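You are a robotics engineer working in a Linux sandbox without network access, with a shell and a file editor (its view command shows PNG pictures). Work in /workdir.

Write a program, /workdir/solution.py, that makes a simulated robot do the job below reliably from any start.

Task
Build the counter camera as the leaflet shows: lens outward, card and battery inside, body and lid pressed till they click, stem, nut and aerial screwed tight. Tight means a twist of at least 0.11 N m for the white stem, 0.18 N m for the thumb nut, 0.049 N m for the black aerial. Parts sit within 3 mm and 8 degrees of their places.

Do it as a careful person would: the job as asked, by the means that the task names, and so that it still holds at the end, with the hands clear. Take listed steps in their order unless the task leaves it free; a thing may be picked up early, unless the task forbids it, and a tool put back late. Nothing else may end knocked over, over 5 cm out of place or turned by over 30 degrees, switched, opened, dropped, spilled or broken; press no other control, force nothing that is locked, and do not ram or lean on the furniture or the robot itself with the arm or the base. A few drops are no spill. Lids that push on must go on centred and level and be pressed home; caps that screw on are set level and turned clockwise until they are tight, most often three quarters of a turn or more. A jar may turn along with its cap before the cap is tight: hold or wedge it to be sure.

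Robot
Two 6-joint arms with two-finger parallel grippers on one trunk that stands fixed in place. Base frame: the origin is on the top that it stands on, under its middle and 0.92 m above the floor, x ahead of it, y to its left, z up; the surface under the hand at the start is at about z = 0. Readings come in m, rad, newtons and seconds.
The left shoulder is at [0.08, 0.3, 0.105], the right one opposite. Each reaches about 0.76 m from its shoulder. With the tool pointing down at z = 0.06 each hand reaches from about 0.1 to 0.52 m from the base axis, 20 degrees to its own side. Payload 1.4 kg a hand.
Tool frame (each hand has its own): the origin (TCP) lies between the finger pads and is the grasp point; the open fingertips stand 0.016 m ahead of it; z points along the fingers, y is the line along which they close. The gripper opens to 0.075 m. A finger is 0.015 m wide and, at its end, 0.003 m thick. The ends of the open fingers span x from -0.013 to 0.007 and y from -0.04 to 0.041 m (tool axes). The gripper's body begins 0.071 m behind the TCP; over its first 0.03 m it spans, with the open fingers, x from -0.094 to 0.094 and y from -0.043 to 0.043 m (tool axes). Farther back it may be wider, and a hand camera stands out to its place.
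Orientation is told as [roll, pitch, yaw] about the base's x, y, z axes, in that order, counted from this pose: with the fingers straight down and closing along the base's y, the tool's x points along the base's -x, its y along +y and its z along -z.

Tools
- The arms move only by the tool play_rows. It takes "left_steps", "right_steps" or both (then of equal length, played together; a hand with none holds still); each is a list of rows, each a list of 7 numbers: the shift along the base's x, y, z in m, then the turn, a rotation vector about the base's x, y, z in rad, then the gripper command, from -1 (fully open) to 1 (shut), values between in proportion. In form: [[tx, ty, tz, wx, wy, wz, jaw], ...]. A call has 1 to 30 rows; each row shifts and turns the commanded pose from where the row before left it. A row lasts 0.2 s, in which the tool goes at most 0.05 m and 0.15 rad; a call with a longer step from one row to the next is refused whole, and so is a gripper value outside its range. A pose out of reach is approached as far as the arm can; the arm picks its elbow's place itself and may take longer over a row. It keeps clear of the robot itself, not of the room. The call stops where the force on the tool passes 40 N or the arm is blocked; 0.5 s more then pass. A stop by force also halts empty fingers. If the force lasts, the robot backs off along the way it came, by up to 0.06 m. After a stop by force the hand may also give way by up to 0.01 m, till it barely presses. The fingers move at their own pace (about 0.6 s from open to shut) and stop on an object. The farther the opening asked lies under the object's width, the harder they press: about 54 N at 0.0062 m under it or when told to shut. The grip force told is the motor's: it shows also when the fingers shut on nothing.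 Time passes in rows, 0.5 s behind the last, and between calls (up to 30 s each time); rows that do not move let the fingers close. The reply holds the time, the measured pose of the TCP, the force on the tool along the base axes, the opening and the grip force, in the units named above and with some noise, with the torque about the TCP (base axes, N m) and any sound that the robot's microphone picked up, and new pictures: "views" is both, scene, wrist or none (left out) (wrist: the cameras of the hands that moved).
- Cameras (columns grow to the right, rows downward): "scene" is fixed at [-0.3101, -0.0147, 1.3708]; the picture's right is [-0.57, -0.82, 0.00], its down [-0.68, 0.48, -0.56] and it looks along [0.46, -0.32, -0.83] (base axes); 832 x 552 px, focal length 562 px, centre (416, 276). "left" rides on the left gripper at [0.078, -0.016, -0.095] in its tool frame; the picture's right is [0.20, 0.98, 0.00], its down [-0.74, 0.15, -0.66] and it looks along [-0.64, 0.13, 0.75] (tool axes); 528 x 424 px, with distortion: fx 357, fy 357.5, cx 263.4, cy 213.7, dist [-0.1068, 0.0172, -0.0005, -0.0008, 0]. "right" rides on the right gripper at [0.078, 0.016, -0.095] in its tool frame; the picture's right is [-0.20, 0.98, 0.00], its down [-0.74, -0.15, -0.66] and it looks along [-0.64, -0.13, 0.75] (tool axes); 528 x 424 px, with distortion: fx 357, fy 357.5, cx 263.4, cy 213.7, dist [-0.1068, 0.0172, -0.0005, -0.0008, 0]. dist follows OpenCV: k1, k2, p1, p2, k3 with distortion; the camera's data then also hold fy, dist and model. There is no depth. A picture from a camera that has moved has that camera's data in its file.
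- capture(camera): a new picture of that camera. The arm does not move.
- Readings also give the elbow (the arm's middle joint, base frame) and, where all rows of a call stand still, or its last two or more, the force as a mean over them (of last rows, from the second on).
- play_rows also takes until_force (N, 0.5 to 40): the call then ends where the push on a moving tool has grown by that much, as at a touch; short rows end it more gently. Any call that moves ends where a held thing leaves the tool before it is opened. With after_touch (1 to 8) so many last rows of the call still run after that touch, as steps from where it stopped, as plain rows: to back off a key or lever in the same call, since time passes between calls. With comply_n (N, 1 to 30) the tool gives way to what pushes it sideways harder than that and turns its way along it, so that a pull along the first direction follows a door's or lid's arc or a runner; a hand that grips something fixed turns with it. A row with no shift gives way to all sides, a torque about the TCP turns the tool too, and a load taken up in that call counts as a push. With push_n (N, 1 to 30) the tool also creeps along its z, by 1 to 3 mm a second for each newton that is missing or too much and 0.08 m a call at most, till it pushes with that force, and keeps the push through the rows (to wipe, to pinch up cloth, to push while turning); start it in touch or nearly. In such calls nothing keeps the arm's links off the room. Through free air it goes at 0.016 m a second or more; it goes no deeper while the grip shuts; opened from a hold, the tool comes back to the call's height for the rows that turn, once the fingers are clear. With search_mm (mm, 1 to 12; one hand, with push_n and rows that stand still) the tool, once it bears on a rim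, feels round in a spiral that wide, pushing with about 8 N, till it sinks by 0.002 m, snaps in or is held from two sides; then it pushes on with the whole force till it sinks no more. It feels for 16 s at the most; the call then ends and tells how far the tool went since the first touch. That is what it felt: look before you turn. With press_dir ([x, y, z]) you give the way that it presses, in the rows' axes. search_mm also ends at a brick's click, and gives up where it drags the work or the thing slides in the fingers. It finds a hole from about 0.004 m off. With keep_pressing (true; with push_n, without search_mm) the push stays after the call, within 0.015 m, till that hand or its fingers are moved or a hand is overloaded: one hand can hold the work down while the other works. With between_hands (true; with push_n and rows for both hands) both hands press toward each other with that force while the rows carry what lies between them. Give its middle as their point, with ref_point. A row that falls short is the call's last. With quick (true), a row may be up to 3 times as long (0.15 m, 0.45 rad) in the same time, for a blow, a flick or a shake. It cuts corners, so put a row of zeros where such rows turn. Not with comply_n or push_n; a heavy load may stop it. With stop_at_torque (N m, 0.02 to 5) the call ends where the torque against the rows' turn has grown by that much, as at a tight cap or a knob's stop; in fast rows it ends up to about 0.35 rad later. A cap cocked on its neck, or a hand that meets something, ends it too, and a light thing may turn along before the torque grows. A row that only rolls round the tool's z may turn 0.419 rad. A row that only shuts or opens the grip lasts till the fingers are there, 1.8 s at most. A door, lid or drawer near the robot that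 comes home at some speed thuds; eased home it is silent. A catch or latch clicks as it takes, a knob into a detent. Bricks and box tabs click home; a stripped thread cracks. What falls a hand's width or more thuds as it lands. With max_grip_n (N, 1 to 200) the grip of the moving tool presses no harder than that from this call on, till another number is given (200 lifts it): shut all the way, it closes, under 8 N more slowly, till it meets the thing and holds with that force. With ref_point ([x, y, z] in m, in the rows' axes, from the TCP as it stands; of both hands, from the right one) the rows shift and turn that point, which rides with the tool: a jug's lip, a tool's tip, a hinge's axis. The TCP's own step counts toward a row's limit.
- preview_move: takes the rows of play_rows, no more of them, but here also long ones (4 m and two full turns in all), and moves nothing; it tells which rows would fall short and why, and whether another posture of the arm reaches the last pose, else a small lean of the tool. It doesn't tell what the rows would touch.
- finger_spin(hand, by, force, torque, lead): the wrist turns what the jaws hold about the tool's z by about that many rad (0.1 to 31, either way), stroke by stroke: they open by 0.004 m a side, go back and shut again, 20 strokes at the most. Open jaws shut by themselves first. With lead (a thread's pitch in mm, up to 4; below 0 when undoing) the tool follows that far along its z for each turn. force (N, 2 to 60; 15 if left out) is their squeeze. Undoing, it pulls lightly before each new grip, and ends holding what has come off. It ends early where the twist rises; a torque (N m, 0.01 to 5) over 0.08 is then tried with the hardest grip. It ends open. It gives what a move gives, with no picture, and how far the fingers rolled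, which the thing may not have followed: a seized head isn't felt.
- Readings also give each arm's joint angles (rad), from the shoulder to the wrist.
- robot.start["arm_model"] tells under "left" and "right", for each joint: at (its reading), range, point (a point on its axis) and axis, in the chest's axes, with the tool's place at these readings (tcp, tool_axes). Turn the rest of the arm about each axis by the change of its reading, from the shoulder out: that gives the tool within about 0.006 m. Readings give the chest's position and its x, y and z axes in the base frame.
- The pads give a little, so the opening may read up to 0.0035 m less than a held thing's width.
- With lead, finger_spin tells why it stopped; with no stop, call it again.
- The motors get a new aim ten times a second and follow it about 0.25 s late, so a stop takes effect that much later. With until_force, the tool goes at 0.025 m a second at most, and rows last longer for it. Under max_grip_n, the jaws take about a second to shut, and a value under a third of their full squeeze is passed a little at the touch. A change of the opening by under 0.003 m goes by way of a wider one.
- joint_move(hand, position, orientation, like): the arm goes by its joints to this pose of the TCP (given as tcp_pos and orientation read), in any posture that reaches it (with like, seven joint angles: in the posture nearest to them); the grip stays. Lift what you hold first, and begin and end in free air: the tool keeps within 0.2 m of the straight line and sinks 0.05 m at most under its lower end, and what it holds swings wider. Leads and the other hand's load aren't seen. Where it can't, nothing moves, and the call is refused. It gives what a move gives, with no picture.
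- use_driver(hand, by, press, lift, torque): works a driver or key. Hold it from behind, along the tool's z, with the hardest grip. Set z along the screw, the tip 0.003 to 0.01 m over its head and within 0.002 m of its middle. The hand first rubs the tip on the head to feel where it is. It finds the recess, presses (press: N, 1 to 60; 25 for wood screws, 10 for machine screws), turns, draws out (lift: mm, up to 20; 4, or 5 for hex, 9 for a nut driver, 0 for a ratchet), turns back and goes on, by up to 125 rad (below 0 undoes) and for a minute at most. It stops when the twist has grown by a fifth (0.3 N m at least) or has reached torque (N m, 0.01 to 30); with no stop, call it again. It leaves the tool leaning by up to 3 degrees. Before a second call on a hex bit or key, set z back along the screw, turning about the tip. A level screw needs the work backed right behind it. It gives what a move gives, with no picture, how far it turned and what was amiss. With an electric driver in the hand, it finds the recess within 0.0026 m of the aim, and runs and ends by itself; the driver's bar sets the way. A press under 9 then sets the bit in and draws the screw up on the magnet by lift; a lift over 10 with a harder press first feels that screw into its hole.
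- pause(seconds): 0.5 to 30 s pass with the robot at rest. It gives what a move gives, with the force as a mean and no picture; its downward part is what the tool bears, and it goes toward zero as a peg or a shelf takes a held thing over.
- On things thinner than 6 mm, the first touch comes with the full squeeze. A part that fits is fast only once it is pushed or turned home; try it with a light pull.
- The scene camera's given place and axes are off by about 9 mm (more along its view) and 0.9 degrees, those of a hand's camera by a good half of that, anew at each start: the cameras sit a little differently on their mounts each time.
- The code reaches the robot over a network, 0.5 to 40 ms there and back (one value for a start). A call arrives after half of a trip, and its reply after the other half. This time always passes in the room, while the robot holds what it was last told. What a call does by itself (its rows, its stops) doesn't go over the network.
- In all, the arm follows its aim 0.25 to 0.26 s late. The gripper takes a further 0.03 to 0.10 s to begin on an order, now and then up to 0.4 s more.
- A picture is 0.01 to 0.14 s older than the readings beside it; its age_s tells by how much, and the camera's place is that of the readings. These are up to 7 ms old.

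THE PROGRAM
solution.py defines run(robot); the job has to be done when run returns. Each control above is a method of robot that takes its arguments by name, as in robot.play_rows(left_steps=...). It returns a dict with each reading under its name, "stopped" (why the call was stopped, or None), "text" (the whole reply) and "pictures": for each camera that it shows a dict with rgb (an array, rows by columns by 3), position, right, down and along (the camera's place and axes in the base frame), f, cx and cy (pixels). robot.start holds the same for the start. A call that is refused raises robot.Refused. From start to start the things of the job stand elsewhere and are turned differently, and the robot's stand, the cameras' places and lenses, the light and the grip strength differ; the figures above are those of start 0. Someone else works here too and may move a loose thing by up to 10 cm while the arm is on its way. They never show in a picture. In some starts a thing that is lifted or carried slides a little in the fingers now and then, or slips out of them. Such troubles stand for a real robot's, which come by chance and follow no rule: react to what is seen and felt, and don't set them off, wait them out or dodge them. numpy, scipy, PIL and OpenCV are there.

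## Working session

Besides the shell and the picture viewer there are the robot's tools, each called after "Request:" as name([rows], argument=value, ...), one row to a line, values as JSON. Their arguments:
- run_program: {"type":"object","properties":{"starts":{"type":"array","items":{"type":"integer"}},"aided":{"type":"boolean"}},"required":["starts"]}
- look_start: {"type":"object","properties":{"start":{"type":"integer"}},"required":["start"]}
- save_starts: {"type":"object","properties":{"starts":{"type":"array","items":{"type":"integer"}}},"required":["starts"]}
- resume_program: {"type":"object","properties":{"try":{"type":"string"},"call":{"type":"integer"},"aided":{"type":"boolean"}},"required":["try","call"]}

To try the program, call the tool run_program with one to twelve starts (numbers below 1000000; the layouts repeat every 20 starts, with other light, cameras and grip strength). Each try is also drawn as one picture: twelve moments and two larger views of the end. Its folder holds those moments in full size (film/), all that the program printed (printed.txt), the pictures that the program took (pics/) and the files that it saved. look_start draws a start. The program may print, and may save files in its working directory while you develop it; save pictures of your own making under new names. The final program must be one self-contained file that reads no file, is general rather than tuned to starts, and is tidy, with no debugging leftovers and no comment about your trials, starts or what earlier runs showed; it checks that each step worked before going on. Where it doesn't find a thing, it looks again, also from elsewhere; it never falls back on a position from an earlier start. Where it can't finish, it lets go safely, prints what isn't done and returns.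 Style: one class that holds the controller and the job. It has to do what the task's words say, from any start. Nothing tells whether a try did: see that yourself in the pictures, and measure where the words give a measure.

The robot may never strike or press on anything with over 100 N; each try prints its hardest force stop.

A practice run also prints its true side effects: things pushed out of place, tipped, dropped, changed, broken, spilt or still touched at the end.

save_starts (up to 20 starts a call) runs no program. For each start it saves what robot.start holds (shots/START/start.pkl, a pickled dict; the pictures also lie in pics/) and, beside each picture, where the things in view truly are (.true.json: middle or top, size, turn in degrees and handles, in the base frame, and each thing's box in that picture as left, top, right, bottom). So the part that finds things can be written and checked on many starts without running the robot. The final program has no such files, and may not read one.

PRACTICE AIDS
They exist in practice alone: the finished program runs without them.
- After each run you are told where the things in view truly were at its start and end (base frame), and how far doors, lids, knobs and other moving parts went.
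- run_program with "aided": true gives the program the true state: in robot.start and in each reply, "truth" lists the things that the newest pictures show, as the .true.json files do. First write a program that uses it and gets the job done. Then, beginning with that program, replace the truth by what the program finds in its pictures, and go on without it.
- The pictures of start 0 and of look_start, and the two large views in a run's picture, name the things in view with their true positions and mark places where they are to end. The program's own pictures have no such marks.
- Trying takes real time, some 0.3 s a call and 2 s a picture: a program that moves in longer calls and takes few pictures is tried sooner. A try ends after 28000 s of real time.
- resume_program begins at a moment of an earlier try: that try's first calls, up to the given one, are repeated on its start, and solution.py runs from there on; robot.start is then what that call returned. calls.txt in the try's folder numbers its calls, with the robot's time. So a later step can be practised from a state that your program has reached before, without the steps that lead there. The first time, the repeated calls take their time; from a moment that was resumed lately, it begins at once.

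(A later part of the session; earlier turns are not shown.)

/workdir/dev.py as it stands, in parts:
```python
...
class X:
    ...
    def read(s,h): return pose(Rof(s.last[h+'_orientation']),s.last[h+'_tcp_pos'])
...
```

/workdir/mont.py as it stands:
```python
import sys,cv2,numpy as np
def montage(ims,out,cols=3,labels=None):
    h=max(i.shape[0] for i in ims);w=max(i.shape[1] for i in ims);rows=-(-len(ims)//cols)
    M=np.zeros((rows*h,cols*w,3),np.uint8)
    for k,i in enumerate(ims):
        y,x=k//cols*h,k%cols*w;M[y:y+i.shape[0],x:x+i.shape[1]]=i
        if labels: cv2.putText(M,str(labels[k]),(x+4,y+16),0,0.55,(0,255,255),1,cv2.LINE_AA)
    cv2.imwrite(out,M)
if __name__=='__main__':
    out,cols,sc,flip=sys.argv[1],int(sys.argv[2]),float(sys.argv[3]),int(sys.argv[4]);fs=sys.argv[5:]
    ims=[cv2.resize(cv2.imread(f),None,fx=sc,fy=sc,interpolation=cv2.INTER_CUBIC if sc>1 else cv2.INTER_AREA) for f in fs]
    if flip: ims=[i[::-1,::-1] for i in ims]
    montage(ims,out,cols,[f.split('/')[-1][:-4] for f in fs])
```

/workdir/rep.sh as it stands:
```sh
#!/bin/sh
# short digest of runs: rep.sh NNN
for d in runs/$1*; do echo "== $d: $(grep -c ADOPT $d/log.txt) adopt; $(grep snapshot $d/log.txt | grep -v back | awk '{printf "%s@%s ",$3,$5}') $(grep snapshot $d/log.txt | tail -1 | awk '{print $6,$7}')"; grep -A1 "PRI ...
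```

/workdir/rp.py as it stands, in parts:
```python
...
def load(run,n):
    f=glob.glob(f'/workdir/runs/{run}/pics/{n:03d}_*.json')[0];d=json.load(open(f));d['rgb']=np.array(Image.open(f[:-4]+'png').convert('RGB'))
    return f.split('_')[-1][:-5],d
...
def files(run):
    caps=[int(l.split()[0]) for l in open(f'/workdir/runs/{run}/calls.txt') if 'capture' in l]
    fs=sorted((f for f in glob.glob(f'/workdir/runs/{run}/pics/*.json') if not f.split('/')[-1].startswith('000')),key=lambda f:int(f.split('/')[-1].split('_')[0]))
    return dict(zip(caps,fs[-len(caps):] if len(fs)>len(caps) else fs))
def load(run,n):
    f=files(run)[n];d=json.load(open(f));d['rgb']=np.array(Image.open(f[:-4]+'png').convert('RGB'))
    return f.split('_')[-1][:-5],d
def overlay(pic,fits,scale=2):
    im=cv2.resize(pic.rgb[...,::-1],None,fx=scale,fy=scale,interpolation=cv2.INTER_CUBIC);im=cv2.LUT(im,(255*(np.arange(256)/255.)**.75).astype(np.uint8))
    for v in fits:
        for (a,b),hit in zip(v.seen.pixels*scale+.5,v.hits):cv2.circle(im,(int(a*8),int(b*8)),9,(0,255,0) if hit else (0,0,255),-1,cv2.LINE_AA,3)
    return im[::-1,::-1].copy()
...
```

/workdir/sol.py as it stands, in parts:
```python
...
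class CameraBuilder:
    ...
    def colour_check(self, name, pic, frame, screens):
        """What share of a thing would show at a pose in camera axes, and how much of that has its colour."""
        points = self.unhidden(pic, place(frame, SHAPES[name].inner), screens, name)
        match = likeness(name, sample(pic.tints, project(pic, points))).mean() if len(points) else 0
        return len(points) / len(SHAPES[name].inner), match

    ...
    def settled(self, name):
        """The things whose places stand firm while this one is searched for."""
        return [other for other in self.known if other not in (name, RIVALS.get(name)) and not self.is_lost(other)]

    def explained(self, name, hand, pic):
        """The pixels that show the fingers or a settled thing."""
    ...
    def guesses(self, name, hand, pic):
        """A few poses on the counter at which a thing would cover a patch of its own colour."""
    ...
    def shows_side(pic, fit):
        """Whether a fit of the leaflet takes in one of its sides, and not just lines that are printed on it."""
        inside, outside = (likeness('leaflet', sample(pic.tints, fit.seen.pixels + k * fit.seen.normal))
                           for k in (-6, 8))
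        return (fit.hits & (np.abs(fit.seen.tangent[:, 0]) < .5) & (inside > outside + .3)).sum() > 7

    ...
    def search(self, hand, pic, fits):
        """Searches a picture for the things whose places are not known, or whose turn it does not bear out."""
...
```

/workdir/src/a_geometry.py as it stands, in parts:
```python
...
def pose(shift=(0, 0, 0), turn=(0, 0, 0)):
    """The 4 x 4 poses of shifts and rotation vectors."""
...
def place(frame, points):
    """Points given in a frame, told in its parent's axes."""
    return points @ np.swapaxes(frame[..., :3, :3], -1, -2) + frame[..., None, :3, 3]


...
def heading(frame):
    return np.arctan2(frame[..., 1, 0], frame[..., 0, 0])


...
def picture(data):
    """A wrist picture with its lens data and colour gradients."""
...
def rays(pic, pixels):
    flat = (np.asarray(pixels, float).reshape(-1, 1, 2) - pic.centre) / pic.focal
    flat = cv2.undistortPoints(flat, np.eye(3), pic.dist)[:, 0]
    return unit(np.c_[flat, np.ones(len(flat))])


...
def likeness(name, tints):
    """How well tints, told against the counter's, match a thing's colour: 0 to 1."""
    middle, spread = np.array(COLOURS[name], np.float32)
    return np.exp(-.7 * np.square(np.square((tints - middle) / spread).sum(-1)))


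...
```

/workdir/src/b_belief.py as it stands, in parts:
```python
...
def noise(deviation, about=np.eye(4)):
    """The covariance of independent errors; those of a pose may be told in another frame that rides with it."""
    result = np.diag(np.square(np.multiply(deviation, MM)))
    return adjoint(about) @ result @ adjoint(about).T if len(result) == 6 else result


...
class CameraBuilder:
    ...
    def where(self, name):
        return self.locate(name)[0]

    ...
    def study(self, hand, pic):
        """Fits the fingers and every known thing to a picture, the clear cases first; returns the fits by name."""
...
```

```bash
cd /workdir; ./rep.sh 021; ls runs | tail -20; grep -h "FINAL\|BEARINGS" runs/021*/log.txt
```

```text
== runs/021_start36: 14 adopt;  
PRINT Giving up: found no leaflet. Not done: stem, arm, nut, body, card, battery, lid, aerial 


== runs/021_start37: 15 adopt; stem@38 arm@150 nut@181 body@449 card@493 battery@527 lid@565 aerial@616 retighten@838  t1155 cpu159
no hand has room to get there @ 820 PRINT The camera is built. 

488 snap 1;614 snap 2;645 pop 1;793 snap 2;800 pop 1;836 snap 2;
== runs/021_start38: 12 adopt; stem@58 arm@179 nut@206 body@376 card@415 battery@441 lid@476 aerial@537 retighten@666  t1006 cpu168
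the left arm found no free way @ 485 PRINT The camera is built. 

408 snap 1;518 snap, pop 1;534 snap 2;
== runs/021_start39: 12 adopt; stem@44 arm@166 nut@202 body@412 card@465 battery@524 lid@556 aerial@596 retighten@778  t1089 cpu162
PRINT The camera is built. 

460 snap 1;594 snap 2;641 pop 1;767 snap 2;773 pop 1;775 snap 2;
== runs/021_start40: 12 adopt; stem@56 arm@189 nut@225 body@398 card@436 battery@473 lid@513 aerial@548 retighten@763  t1119 cpu150
PRINT The camera is built. 

429 snap 1;545 snap 2;592 pop 1;761 snap 2;
== runs/021_start41: 12 adopt; stem@26 arm@137  t227 cpu72
no hand gets the arm to its seat @ 137 no hand gets the arm to its seat @ 137 no hand gets the arm to its seat @ 137 no hand gets the arm to its seat @ 137 no hand gets the arm to its seat @ 137 no hand gets the arm to its seat @ 137 no hand gets the arm to its seat @ 137 PRINT Giving up: too many setbacks. Not done: arm, nut, body, card, battery, lid, aerial 


== runs/021_start42: 13 adopt; stem@54 arm@256 nut@286 body@476 card@508 battery@544 lid@593 aerial@628 retighten@850  t1413 cpu201
the body was not where it had been seen @ 818 no hand has room to get there @ 821 the nut did not come tight @ 879 the body has moved @ 950 no hand has room to get there @ 951 no hand has room to get there @ 983 a latch did not take @ 983 the fingers missed the aerial @ 1001 no hand has room to get there @ 1004 no hand has room to get there @ 1005 PRINT The camera is built. 

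503 snap 1;573 pop 0;590 snap 1;625 snap 2;658 pop 1;848 snap 2;865 pop 1;1036 snap 2;
== runs/021_start43: 13 adopt; stem@50 arm@188 nut@224 body@429 card@472 battery@520 lid@550 aerial@589 retighten@1100  t1448 cpu190
no hand has room to get there @ 854 no hand has room to get there @ 854 no hand has room to get there @ 884 a latch did not take @ 884 no hand has room to get there @ 926 no hand has room to get there @ 926 no hand has room to get there @ 956 a latch did not take @ 956 no hand has room to get there @ 998 no hand has room to get there @ 998 no hand has room to get there @ 1029 a latch did not take @ 1029 no hand has room to get there @ 1073 no hand has room to get there @ 1073 PRINT The camera is built. 

467 snap 1;587 snap 2;677 pop 1;1098 snap 2;
015_start27
016_start27
017_start27
018_start27
019_start28
019_start29
019_start30
019_start31
019_start32
019_start33
019_start34
019_start35
021_start36
021_start37
021_start38
021_start39
021_start40
021_start41
021_start42
021_start43
BEARINGS [158.5 158.3 158.2 155.3 157.6 158.2]
FINAL foot 27 stem-foot -143 arm-stem -86 nut-stem -35 aerial-body 117
BEARINGS [39.5 40.1 40.1 40.2 39.5 40.4]
FINAL foot -101 stem-foot 18 arm-stem 122 nut-stem 106 aerial-body -89
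BEARINGS [-121.9 -122.  -121.9 -122.  -122.2 -121.9]
FINAL foot 78 stem-foot 138 arm-stem 21 nut-stem 173 aerial-body -74
BEARINGS [-123.4 -123.5 -124.3 -126.  -125.9 -125.7]
FINAL foot -64 stem-foot -67 arm-stem 4 nut-stem -78 aerial-body 91
BEARINGS [ 1.3  1.3  1.5  0.8  1.5 20.6]
FINAL foot 89 stem-foot -107 arm-stem 63 nut-stem 61 aerial-body -53
BEARINGS [131.7 132.  132.  131.8 132.  130.7]
FINAL foot 90 stem-foot 133 arm-stem -92 nut-stem -49 aerial-body -164
```

```bash
cd /workdir; grep "ADOPT" runs/021_start36/log.txt; ls runs/021_start36 | head -80 | tr '\n' ' '; python3 mont.py v/m.png 6 0.25 0 $(ls runs/021_start36/ov_*.jpg | head -36)
```

```text
ADOPT 8 stem [404 259  58] y60 t0 | true [404, 259, 59] -74.0 0 merit 0.86
ADOPT 8 aerial [440 193  50] y17 t3 | true [420, 201, 52] -74.0 0 merit 0.87
ADOPT 8 nut [525 213   8] y10 t0 | true [506, 220, 8] -108.0 0 merit 0.70
ADOPT 10 arm [281 179  20] y66 t6 | true [272, 186, 23] 64.0 8 merit 0.82
ADOPT 10 lid [226  49  12] y31 t0 | true [217, 52, 12] -60.0 0 merit 0.68
ADOPT 12 board [328 207   6] y-73 t0 | true [330, 206, 10] -74.0 0 merit 0.71
ADOPT 12 foot [336  25  17] y0 t0 | true [335, 26, 17] -92.0 0 merit 0.84
ADOPT 12 body [ 430 -101   36] y-61 t0 | true [427, -96, 36] -61.0 0 merit 0.66
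ADOPT 12 lid [216  52  12] y121 t0 | true [217, 52, 12] -60.0 0 merit 0.79
ADOPT 12 battery [ 115 -110   28] y-96 t0 | true [116, -110, 29] -96.0 0 merit 0.78
ADOPT 16 board [327 197   6] y-75 t0 | true [330, 206, 10] -74.0 0 merit 0.68
ADOPT 28 block [ 296 -232   10] y-78 t0 | true [303, -233, 10] -78.0 0 merit 0.70
ADOPT 28 card [ 270 -237   25] y-77 t1 | true [278, -238, 24] -78.0 0 merit 0.66
ADOPT 218 board [328 207   6] y-74 t0 | true [330, 206, 10] -74.0 0 merit 0.83
calls.txt film film.png log.txt ov_008.jpg ov_010.jpg ov_012.jpg ov_014.jpg ov_016.jpg ov_018.jpg ov_020.jpg ov_022.jpg ov_024.jpg ov_026.jpg ov_028.jpg ov_030.jpg ov_032.jpg ov_034.jpg ov_036.jpg ov_038.jpg ov_040.jpg ov_042.jpg ov_044.jpg ov_046.jpg ov_048.jpg ov_050.jpg ov_052.jpg ov_054.jpg ov_056.jpg ov_058.jpg ov_060.jpg ov_062.jpg ov_064.jpg ov_066.jpg ov_068.jpg ov_070.jpg ov_072.jpg ov_074.jpg ov_076.jpg ov_078.jpg ov_080.jpg ov_082.jpg ov_084.jpg ov_086.jpg ov_088.jpg ov_090.jpg ov_092.jpg ov_094.jpg ov_096.jpg ov_098.jpg ov_100.jpg ov_102.jpg ov_104.jpg ov_106.jpg ov_108.jpg ov_110.jpg ov_112.jpg ov_114.jpg ov_116.jpg ov_118.jpg ov_120.jpg ov_122.jpg ov_124.jpg ov_126.jpg ov_128.jpg ov_130.jpg ov_132.jpg ov_134.jpg ov_136.jpg ov_138.jpg ov_140.jpg ov_142.jpg ov_144.jpg ov_146.jpg ov_148.jpg ov_150.jpg ov_152.jpg ov_154.jpg ov_156.jpg ov_158.jpg 
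```

View /workdir/v/m.png

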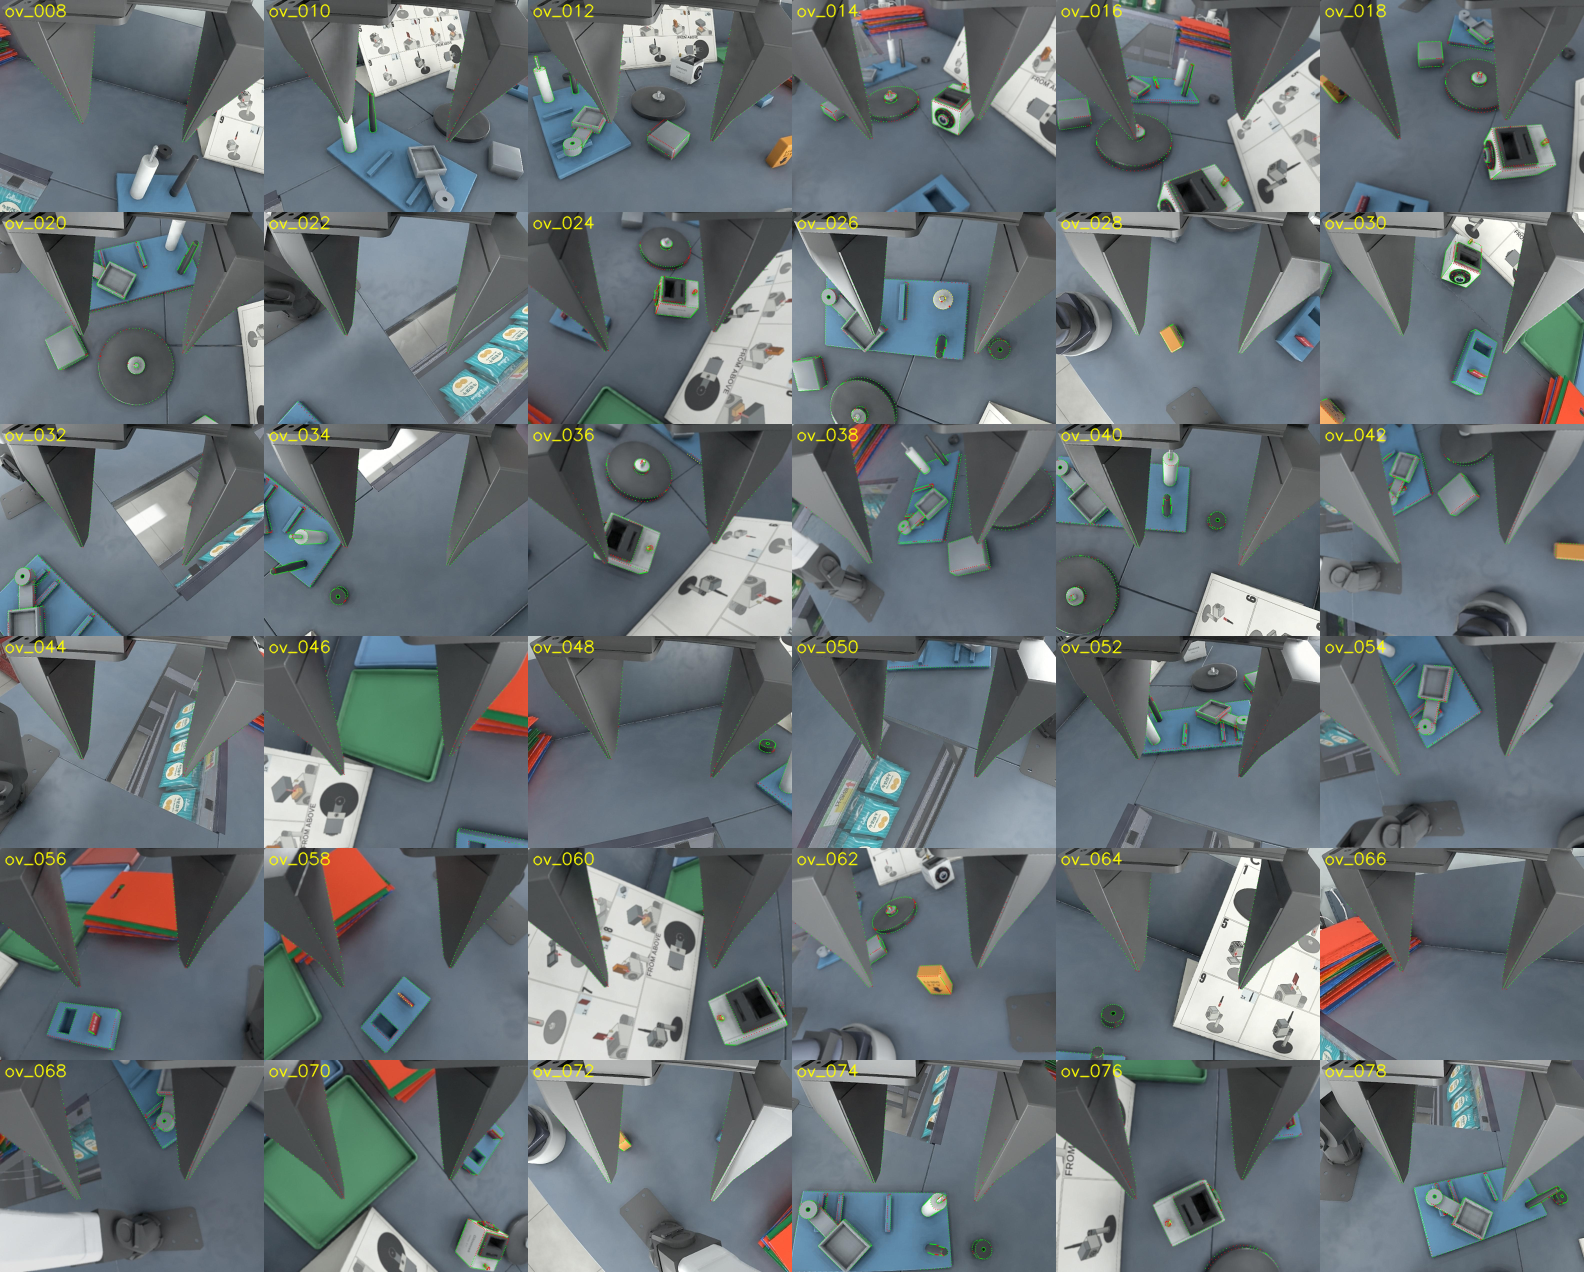

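```bash
cd /workdir; cat rp.py; python3 - <<'E'
import json,glob
for s in range(20):
    for f in glob.glob('shots/%d/pics/*.true.json'%s):
        d=json.load(open(f))
        L=d if isinstance(d,list) else d.get('things',d)
        o=[o for o in L if 'leaflet' in o['name']]
        if o: print(s,o[0]['centre'],o[0]['yaw'],o[0]['size'],f[-20:]);break
    else: print(s,None)
E
```

```text
"""offline helpers: load saved pictures, set readings from them"""
from devx import *
import json,glob
from PIL import Image
def load(run,n):
    f=glob.glob(f'/workdir/runs/{run}/pics/{n:03d}_*.json')[0];d=json.load(open(f));d['rgb']=np.array(Image.open(f[:-4]+'png').convert('RGB'))
    return f.split('_')[-1][:-5],d
def nominal(h):
    st=pickle.load(open('/workdir/shots/0/start.pkl','rb'));c=CameraBuilder(Record(start=st));return c.value[h,'camera']
def goto(c,h,d):
    T=from_axes([d['right'],d['down'],d['along']],d['position'])@inv(nominal(h));r=dict(c.reply)
    q,m=None,None
    for near in(c.arms[h].q,c.joints_for(h,T)[0]):
        q,ok=c.ideal_joints(h,T,near,60)
        if ok and (q>c.arms[h].limits[0]-.02).all() and (q<c.arms[h].limits[1]+.02).all():break
    r[h+'_tcp_pos']=T[:3,3];r[h+'_orientation']=Rotation.from_matrix((T@FINGERS_DOWN)[:3,:3]).as_euler('xyz');r[h+'_joint angles']=np.insert(q,2,0);c.take_readings(r)
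def files(run):
    caps=[int(l.split()[0]) for l in open(f'/workdir/runs/{run}/calls.txt') if 'capture' in l]
    fs=sorted((f for f in glob.glob(f'/workdir/runs/{run}/pics/*.json') if not f.split('/')[-1].startswith('000')),key=lambda f:int(f.split('/')[-1].split('_')[0]))
    return dict(zip(caps,fs[-len(caps):] if len(fs)>len(caps) else fs))
def load(run,n):
    f=files(run)[n];d=json.load(open(f));d['rgb']=np.array(Image.open(f[:-4]+'png').convert('RGB'))
    return f.split('_')[-1][:-5],d
def overlay(pic,fits,scale=2):
    im=cv2.resize(pic.rgb[...,::-1],None,fx=scale,fy=scale,interpolation=cv2.INTER_CUBIC);im=cv2.LUT(im,(255*(np.arange(256)/255.)**.75).astype(np.uint8))
    for v in fits:
        for (a,b),hit in zip(v.seen.pixels*scale+.5,v.hits):cv2.circle(im,(int(a*8),int(b*8)),9,(0,255,0) if hit else (0,0,255),-1,cv2.LINE_AA,3)
    return im[::-1,::-1].copy()
def convert(c):
    A=np.eye(len(c.cov))
    for k,v in c.value.items():
        if v.ndim==2:A[c.slot[k],c.slot[k]]=adjoint(v)
    c.cov=A@c.cov@A.T;return c
0 None
1 None
2 None
3 None
4 None
5 None
6 None
7 None
8 None
9 None
10 None
11 None
12 None
13 None
14 None
15 None
16 None
17 None
18 None
19 None
```

```bash
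cd /workdir; cat sv.py; ls runs/021_start36/pics | head; ls -la runs/021_start36/st | head -5; du -sh runs; df -h /workdir | tail -1
```

```text
"""replay the survey pictures of runs: sv.py module maxpics run..."""
import sys,importlib
m=importlib.import_module(sys.argv[1]);sys.modules['sol']=m
from rp import *
FS=float(os.environ.get("FS",1))
PER={'foot':1e-3,'stem':1e-3,'nut':1e-3,'aerial':1e-3,'lid':180,'battery':180,'card':180}
for run in sys.argv[3:]:
    s=int(run.split('start')[1]);st=pickle.load(open(f'shots/{s}/start.pkl','rb'));c=CameraBuilder(Record(start=st));t=time.time()
    T={}
    for f in glob.glob(f'shots/{s}/pics/*.true.json'):
        J=json.load(open(f))
        for o in (J if isinstance(J,list) else J.get('things',J.get('truth'))):
            if o['name'] in NAMES:T[NAMES[o['name']]]=o
    log=open(f'runs/{run}/log.txt').read();end=re.search(r'snapshot stem call (\d+)',log);end=int(end[1]) if end else 999
    for k,a,y in re.findall(r'^    (\w+) .*true (\[.*\]) (\S+)',log,re.M):T[k]={'centre':np.array(eval(a))*MM,'yaw':float(y)}
    cam={h:c.value[h,'camera'].copy() for h in SIDE}
    import rp;rp.nominal=lambda h:cam[h]
    ev=[];ad=c.adopt;S=[];A=[];done=None
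    def err(k):return (place(c.where(k),SHAPES[k].middle[None]*(0,0,1))[0]-T[k]['centre'])*1e3
    def adopt(k,h,f):
        ad(k,h,f)
        if k in T:
            d=norm(err(k));y=abs(wrapped(heading(c.where(k))/DEG-T[k]['yaw'],PER.get(k,360)))
            if d>35 or y>14:ev.append('%d:%s(BAD d%d y%d m%.2f)'%(i,k[:4],d,y,f.merit));return
        if k in('leaflet','body'):ev.append('%d:%s'%(i,k[:4]))
    c.adopt=adopt
    for i,n in enumerate([n for n in files(run) if n<=end][:int(sys.argv[2])]):
        h,d=load(run,n);d["f"]*=FS;d["fy"]*=FS;rp.goto(c,h,d);pic=picture(d);fits=c.study(h,pic);c.search(h,pic,fits)
        first=[f for k,f in fits.items() if k in SEATS and f.good and c.trust[k]>2][:1];S+=[f.surprise for f in first];A+=[min(f.surprise,15) for k,f in fits.items() if k in SEATS and f.good]
        if done is None and min(c.trust.values())>=2:done=i
    E=np.array([err(k) for k in c.known if k in T and k not in('leaflet','board')])
    print(run,'n%d done@%s t%.0f'%(i+1,done,time.time()-t),'mean',np.median(E,0),'spread %.1f'%np.sqrt(((E-np.median(E,0))**2).sum(1).mean()),'all %.2f'%np.mean(A),'surp',np.percentile(S or [0],[50,90]),*ev,[k for k in c.trust if c.trust[k]<2],flush=True)
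    if os.environ.get('V'):
        for h in SIDE:
            print('  ',h,'base',gap(pose(c.arms[h].points[0]),c.value[h,'base'])*1e3,'off',c.value[h,'joints'][:6]*1e3,'give',c.value[h,'joints'][6:10]*1e3,'cam',gap(cam[h],c.value[h,'camera'])*1e3)
            sd=np.sqrt(c.cov.diagonal())*1e3;print('      sd',sd[c.slot[h,'base']],sd[c.slot[h,'joints']][:10],sd[c.slot[h,'camera']])
000_left.json
000_left.png
000_right.json
000_right.png
000_scene.json
000_scene.png
010_left.json
010_left.png
013_left.json
013_left.png
total 22380
drwxr-xr-x 2 agent agent   4096 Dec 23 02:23 .
drwxr-xr-x 5 agent agent   4096 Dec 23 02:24 ..
-rw-r--r-- 1 agent agent 150133 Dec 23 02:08 008.pkl
-rw-r--r-- 1 agent agent 150226 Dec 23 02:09 010.pkl
3.5G	runs
/dev/vda        252G  5.9G   76G   8% /
```

```bash
cd /workdir; cat >> rp.py <<'E'
def state(run,n,cls=None):
    s=int(run.split('start')[1]);st=pickle.load(open('/workdir/shots/0/start.pkl','rb'))
    c=(cls or CameraBuilder)(Record(start=st));c.__dict__.update(pickle.load(open(f'/workdir/runs/{run}/st/{n:03d}.pkl','rb')));return c
def snap(run,tag,cls=None):
    st=pickle.load(open('/workdir/shots/0/start.pkl','rb'))
    c=(cls or CameraBuilder)(Record(start=st));c.__dict__.update(pickle.load(open(f'/workdir/runs/{run}/snap_{tag}.pkl','rb')));return c
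E
export OMP_NUM_THREADS=1; grep -h "    leaflet" runs/0{15,19,21}*/log.txt; cat > t1.py <<'E'
from rp import *
run='021_start36';ims=[]
for n in (10,12,14,24,36,60,64):
    c=state(run,n);h,d=load(run,n);pic=picture(d);fits=c.study(h,pic);name='leaflet'
    planes, balls = c.screens(h)
    screens = {key: planes[key] for key in c.settled(name) + list(SIDE)}, balls
    G=c.guesses(name,h,pic)
    print(n,[( (g[:3,3]*1e3).round(),round(heading(g)/DEG)) for g in G])
    F=[]
    for g in G:
        fit=c.fit(name,h,pic,screens,guess=Record(frame=g,spread=noise(np.r_[(2+40*SHAPES[name].radius,)*2,.3,2,2,150],inv(g)@pose(place(g,SHAPES[name].middle[None])[0]))))
        if fit is not None:
            W=c.where((h,'camera'))@fit.frame
            print('   ',(W[:3,3]*1e3).round(),round(heading(W)/DEG),'q%.2f n%d s%.0f'%(fit.quality,fit.count,fit.surprise),c.colour_check(name,pic,fit.frame,screens),c.shows_side(pic,fit));F.append(fit)
    ims.append(overlay(pic,F[:1],1))
cv2.imwrite('v/m.png',np.vstack([np.hstack(ims[:3]),np.hstack(ims[3:6])]))
E
python3 t1.py
```

```text
    leaflet [605 -38 132] y-86 t0 | true [606, -47, 133] -87.0 0 trust 2
    leaflet [618 -65 132] y-94 t0 | true [621, -61, 133] -93.0 0 trust 2
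    leaflet [587 -25 132] y-90 t0 | true [574, -28, 133] -90.0 0 trust 4
    leaflet [629 -82 132] y-90 t0 | true [624, -78, 133] -90.0 0 trust 2
    leaflet [613 -19 132] y-94 t0 | true [611, -25, 133] -93.0 0 trust 2
    leaflet [578  85 132] y-86 t1 | true [561, 84, 133] -89.0 0 trust 4
    leaflet [618 -56 132] y-93 t0 | true [613, -58, 133] -93.0 0 trust 4
    leaflet [645 -36 132] y-92 t0 | true [624, -28, 133] -90.0 0 trust 2
    leaflet [625 -88 132] y-90 t0 | true [624, -78, 133] -90.0 0 trust 2
    leaflet [578 -79 132] y-88 t0 | true [574, -78, 133] -90.0 0 trust 3
    leaflet [562  20 132] y-90 t1 | true [574, 22, 133] -90.0 0 trust 4
    leaflet [637 -33 131] y-90 t0 | true [625, -43, 133] -90.0 0 trust 4
    leaflet [621 -77 132] y-89 t0 | true [624, -78, 133] -90.0 0 trust 2
    leaflet [633 -24 132] y-90 t1 | true [624, -28, 133] -90.0 0 trust 4
    leaflet [571 -41 132] y-91 t0 | true [574, -28, 133] -90.0 0 trust 2
    leaflet [639 -70 132] y-90 t0 | true [628, -68, 133] -90.0 0 trust 2
    leaflet [575  10 132] y-89 t0 | true [582, 1, 133] -90.0 0 trust 4
    leaflet [594  17 132] y-89 t0 | true [590, 9, 133] -90.0 0 trust 4
    leaflet [607 -44 132] y-87 t0 | true [606, -47, 133] -87.0 0 trust 4
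    leaflet [617 -72 132] y-95 t0 | true [621, -61, 133] -93.0 0 trust 3
    leaflet [584 -27 132] y-89 t0 | true [574, -28, 133] -90.0 0 trust 4
    leaflet [631 -78 132] y-91 t0 | true [624, -78, 133] -90.0 0 trust 2
10 [(array([196., 395.,  -0.]), -98), (array([295.,  94.,   0.]), -79), (array([526., -23.,   0.]), -91)]
    [330. 105.  -2.] -72 q0.19 n79 s6 (0.46153846153846156, np.float32(0.084848695)) False
    [520. -30.   1.] -88 q0.32 n75 s0 (0.4346153846153846, np.float32(0.5937083)) True
12 [(array([110., -52.,   0.]), -79), (array([473., -25.,   0.]), -86), (array([342., 164.,   0.]), -104)]
    [116. -66.   0.] -86 q0.24 n21 s2 (0.13076923076923078, np.float32(0.116046816)) False
    [482. -25.   0.] -89 q0.43 n58 s1 (0.3346153846153846, np.float32(0.51224095)) False
    [324. 148.  -1.] -95 q0.33 n55 s4 (0.34615384615384615, np.float32(0.24249709)) False
14 [(array([ 289., -470.,    0.]), -94), (array([379., -92.,   0.]), -98), (array([ 574., -171.,    0.]), -89)]
    [ 289. -471.   -0.] -94 q0.00 n18 s0 (0.038461538461538464, np.float32(0.2836359)) False
    [357. -67.  -0.] -91 q0.09 n61 s6 (0.5192307692307693, np.float32(0.07682062)) False
    [ 612. -138.    0.] -97 q0.40 n47 s13 (0.1576923076923077, np.float32(0.77145654)) False
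24 [(array([517., -62.,   0.]), -102), (array([ 586., -236.,   -0.]), -76), (array([ 507., -407.,    0.]), -76)]
    [480. -83.  -0.] -90 q0.58 n84 s11 (0.45, np.float32(0.17789748)) False
    [ 611. -256.   -0.] -96 q0.43 n53 s10 (0.2692307692307692, np.float32(0.74526304)) False
    [ 480. -392.    1.] -89 q0.46 n74 s7 (0.2846153846153846, np.float32(0.18801895)) False
36 [(array([ 470., -313.,    0.]), -76), (array([419.,  51.,   0.]), -83), (array([539.,  64.,   0.]), -100)]
    [ 473. -320.   -0.] -80 q0.19 n36 s1 (0.13846153846153847, np.float32(0.16210142)) False
    [404.  49.  -0.] -91 q0.15 n20 s2 (0.25, np.float32(0.09649342)) False
    [507.  81.  -0.] -95 q0.17 n62 s7 (0.27692307692307694, np.float32(0.2955065)) False
60 [(array([415.,  92.,   0.]), -98), (array([516.,  26.,   0.]), -102), (array([ 591., -117.,    0.]), -84)]
    [387.  96.  -0.] -93 q0.21 n24 s5 (0.07307692307692308, np.float32(0.17303681)) False
    [486.  33.   0.] -93 q0.35 n51 s6 (0.25384615384615383, np.float32(0.5836982)) True
    [622. -87.  -1.] -86 q0.68 n75 s10 (0.5307692307692308, np.float32(0.7479866)) True
64 [(array([373., -23.,   0.]), -87), (array([447., 253.,   0.]), -100), (array([567., -39.,   0.]), -78)]
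    [567. -66.  -0.] -82 q0.31 n46 s4 (0.23076923076923078, np.float32(0.6730143)) False
```

View /workdir/v/m.png

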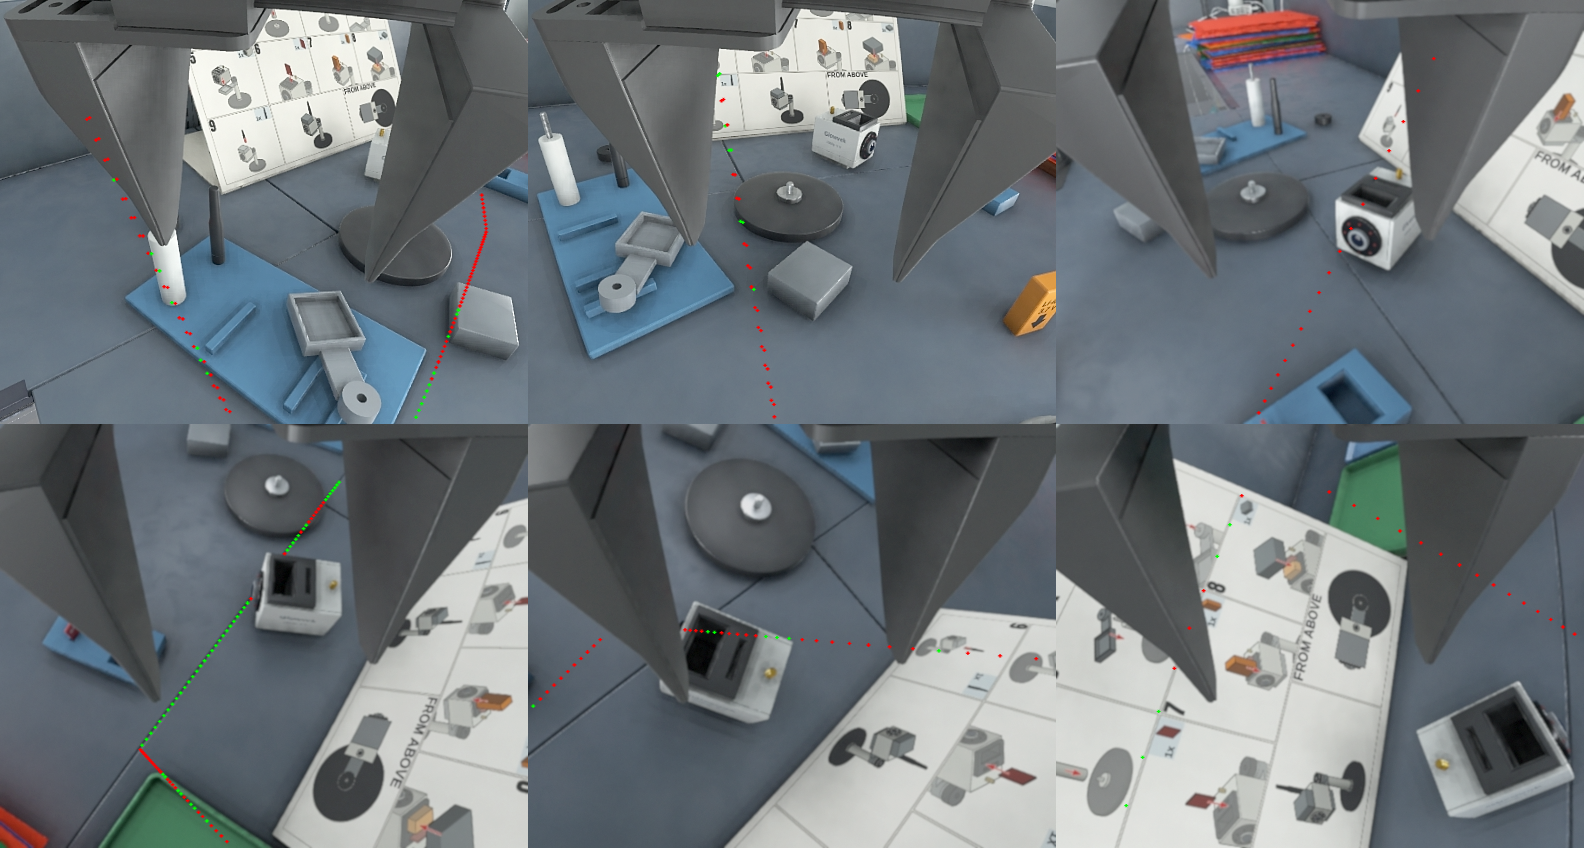

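```bash
cd /workdir; python3 mont.py v/m.png 5 0.4 0 $(for s in $(seq 0 19); do ls shots/$s/pics/*scene.png | head -1; done); cat shots/3/pics/000_scene.json; echo; cat shots/7/pics/000_scene.json; cat mont.py
```

```text
{"position": [-0.4008, -0.0268, 1.3434], "right": [-0.5288, -0.8487, 0.0], "down": [-0.6848, 0.4267, -0.5907], "along": [0.5014, -0.3124, -0.8069], "f": 600.3, "cx": 416.0, "cy": 276.0, "age_s": 0.105}
{"position": [-0.571, 0.818, 0.725], "right": [-0.7744, -0.6327, 0.0], "down": [-0.252, 0.3085, -0.9173], "along": [0.5803, -0.7103, -0.3983], "f": 758.3, "cx": 416.0, "cy": 276.0, "age_s": 0.074}import sys,cv2,numpy as np
def montage(ims,out,cols=3,labels=None):
    h=max(i.shape[0] for i in ims);w=max(i.shape[1] for i in ims);rows=-(-len(ims)//cols)
    M=np.zeros((rows*h,cols*w,3),np.uint8)
    for k,i in enumerate(ims):
        y,x=k//cols*h,k%cols*w;M[y:y+i.shape[0],x:x+i.shape[1]]=i
        if labels: cv2.putText(M,str(labels[k]),(x+4,y+16),0,0.55,(0,255,255),1,cv2.LINE_AA)
    cv2.imwrite(out,M)
if __name__=='__main__':
    out,cols,sc,flip=sys.argv[1],int(sys.argv[2]),float(sys.argv[3]),int(sys.argv[4]);fs=sys.argv[5:]
    ims=[cv2.resize(cv2.imread(f),None,fx=sc,fy=sc,interpolation=cv2.INTER_CUBIC if sc>1 else cv2.INTER_AREA) for f in fs]
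    if flip: ims=[i[::-1,::-1] for i in ims]
    montage(ims,out,cols,[f.split('/')[-1][:-4] for f in fs])
```

View /workdir/v/m.png

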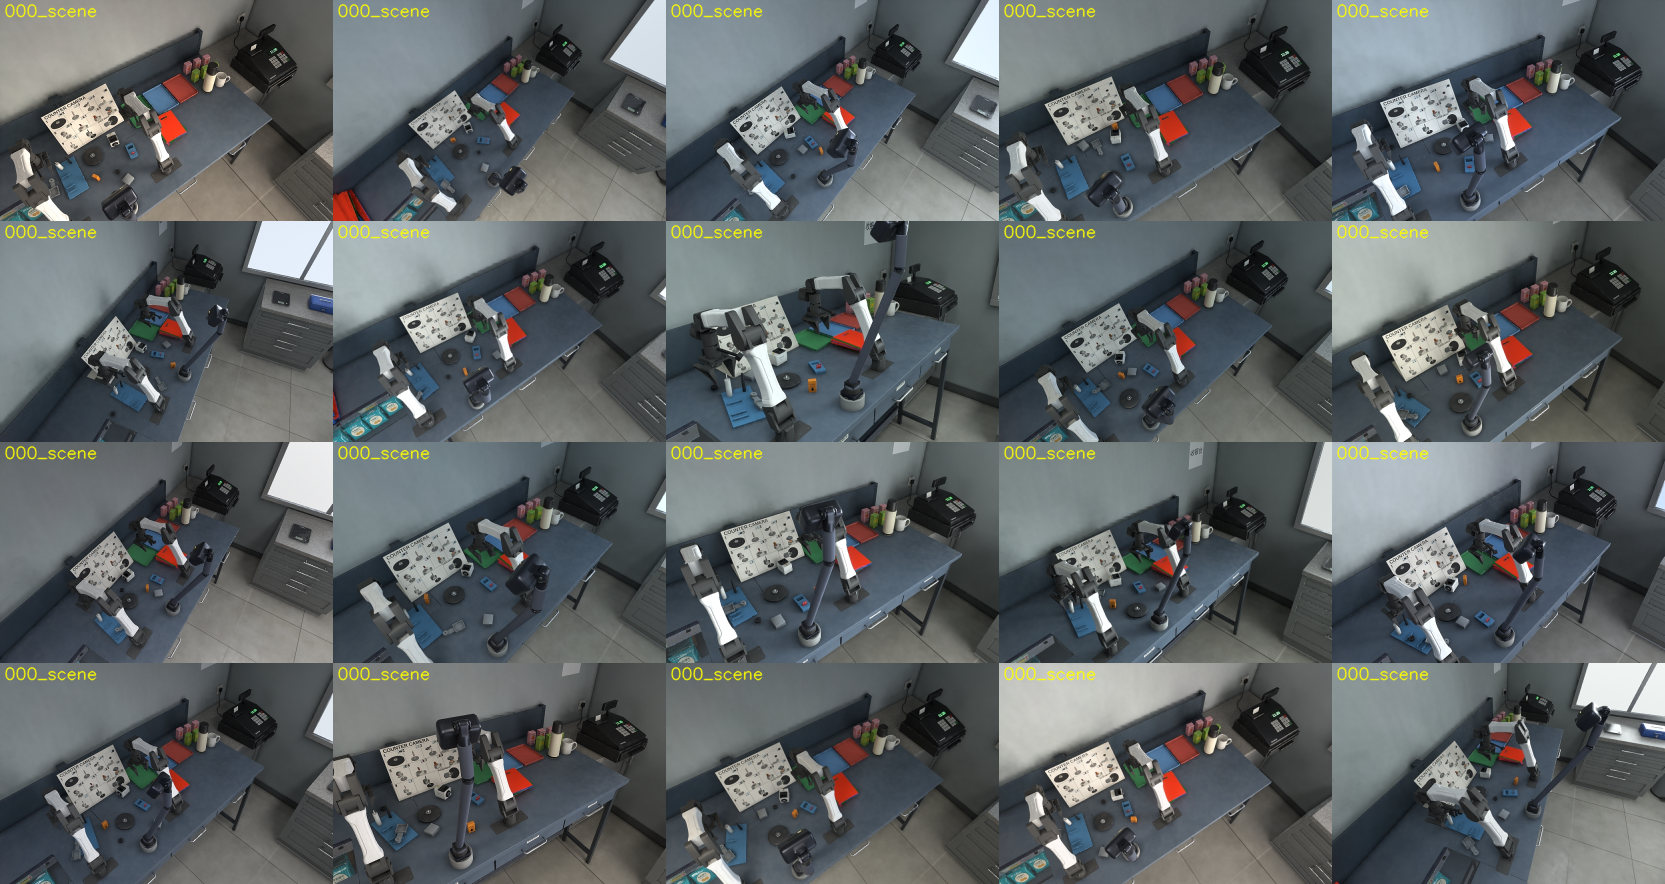

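```bash
cd /workdir; export OMP_NUM_THREADS=1; cat > t1.py <<'E'
from rp import *
SHEET=pose(-96.5 * MM * Y, 63 * DEG * X)@pose(148.5*MM*Y)
G=np.array(list(itertools.product(np.arange(.46,.7,.012),np.arange(-.2,.2,.015),np.arange(-102,-77,4)*DEG)))
PL=pose(G*(1,1,0),G*Z)
def votes(camera,pic,skip):
    px=np.mgrid[6:pic.size[0]:14,6:pic.size[1]:14].reshape(2,-1).T
    px=px[~skip[px[:,1],px[:,0]]]
    white=cv2.morphologyEx(likeness('leaflet',pic.tints),cv2.MORPH_CLOSE,np.ones((21,21)))
    views=(inv(PL@SHEET)@camera).astype(np.float32)
    way=views[:,:3,:3]@rays(pic,px).T.astype(np.float32)
    hit=views[:,:2,3:]-way[:,:2]*views[:,2:3,3:]/np.minimum(way[:,2:],-1e-6)
    inside=(np.abs(hit)<[[.21],[.1485]]).all(1)
    return inside@(white[px[:,1],px[:,0]]-.3)
for run in sorted(glob.glob('runs/021*')):
    run=run[5:];log=open(f'runs/{run}/log.txt').read();m=re.search(r'    leaflet .*true (\[.*\]) (\S+)',log);T=np.array(eval(m[1])[:2]+[float(m[2])]) if m else np.array([624,-78,-90])
    V=np.zeros(len(G));out=[];t=time.time()
    for n in list(files(run))[:10]:
        c=state(run,n);h,d=load(run,n);pic=picture(d);c.study(h,pic)
        if 'leaflet' in c.known:c.known.remove('leaflet')
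        V+=votes(c.where((h,'camera')),pic,c.explained('leaflet',h,pic))
        L=G[V>V.max()-8];out.append('%s/%.0f/%.0f'%((G[V.argmax()]*(1e3,1e3,1/DEG)-T).round().astype(int),np.ptp(L[:,:2],axis=0).max()*1e3,V.max()))
    print(run,*out,'%.1f'%(time.time()-t))
E
python3 t1.py | sed 's/\[ */[/g; s/  */ /g'
```

```text
021_start36 [16 13 4]/135/49 [4 13 -4]/105/117 [4 13 -4]/75/158 [4 13 -4]/45/211 [4 13 -4]/45/338 [-8 -2 -4]/30/353 [-8 -2 -4]/30/380 [-8 -2 -4]/30/380 [-8 -2 -4]/15/531 [-8 -2 -4]/15/536 4.2
021_start37 [0 18 0]/120/72 [0 18 0]/90/151 [0 18 0]/90/153 [-12 3 -4]/24/355 [-12 3 -4]/24/369 [0 3 0]/24/485 [0 3 0]/24/501 [0 3 0]/12/554 [0 3 0]/12/554 [0 3 0]/12/684 3.0
021_start38 [46 -6 0]/72/60 [-2 9 0]/72/115 [-14 9 0]/24/180 [-14 9 0]/12/233 [-14 9 0]/12/282 [-14 9 0]/12/315 [-14 9 0]/12/315 [-14 9 0]/12/315 [-14 9 0]/12/336 [-14 9 0]/0/621 2.4
021_start39 [14 1 0]/72/88 [-10 1 -4]/45/281 [-10 1 0]/45/325 [-10 1 0]/45/334 [-10 1 0]/45/334 [-10 1 0]/15/339 [-10 1 0]/15/381 [-10 1 0]/12/455 [-10 1 0]/12/455 [-10 1 0]/12/456 3.0
021_start40 [22 57 1]/108/75 [-2 -3 -3]/36/178 [-2 -3 -3]/36/255 [-2 -3 -7]/36/279 [-2 -3 -3]/24/352 [-2 -3 -3]/24/363 [-2 -3 -3]/24/508 [-2 -3 -3]/24/508 [-2 -3 -3]/12/763 [-2 -3 -3]/12/763 2.6
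021_start41 [19 26 7]/108/65 [7 11 3]/72/119 [-5 -4 -5]/15/258 [-5 -4 -5]/15/289 [-5 -4 -5]/15/289 [-5 -4 -5]/15/289 [-5 -4 -5]/15/396 [-5 -4 -5]/15/412 [-5 -4 -5]/15/429 [-5 -4 -5]/15/465 3.1
021_start42 [18 23 8]/96/89 [18 8 4]/75/171 [6 -7 -4]/24/265 [6 -7 -4]/24/266 [6 -7 0]/15/337 [6 -7 0]/15/367 [6 -7 0]/15/367 [6 -7 0]/12/398 [6 -7 0]/0/477 [6 -7 0]/0/477 2.9
021_start43 [-80 58 0]/168/68 [-8 43 8]/105/79 [-8 43 8]/90/86 [-8 -2 4]/24/108 [-8 -2 4]/24/153 [-8 -2 4]/24/153 [-8 -2 4]/12/300 [-8 -2 4]/12/300 [-8 -2 0]/12/343 [-8 -2 0]/12/343 2.5
```

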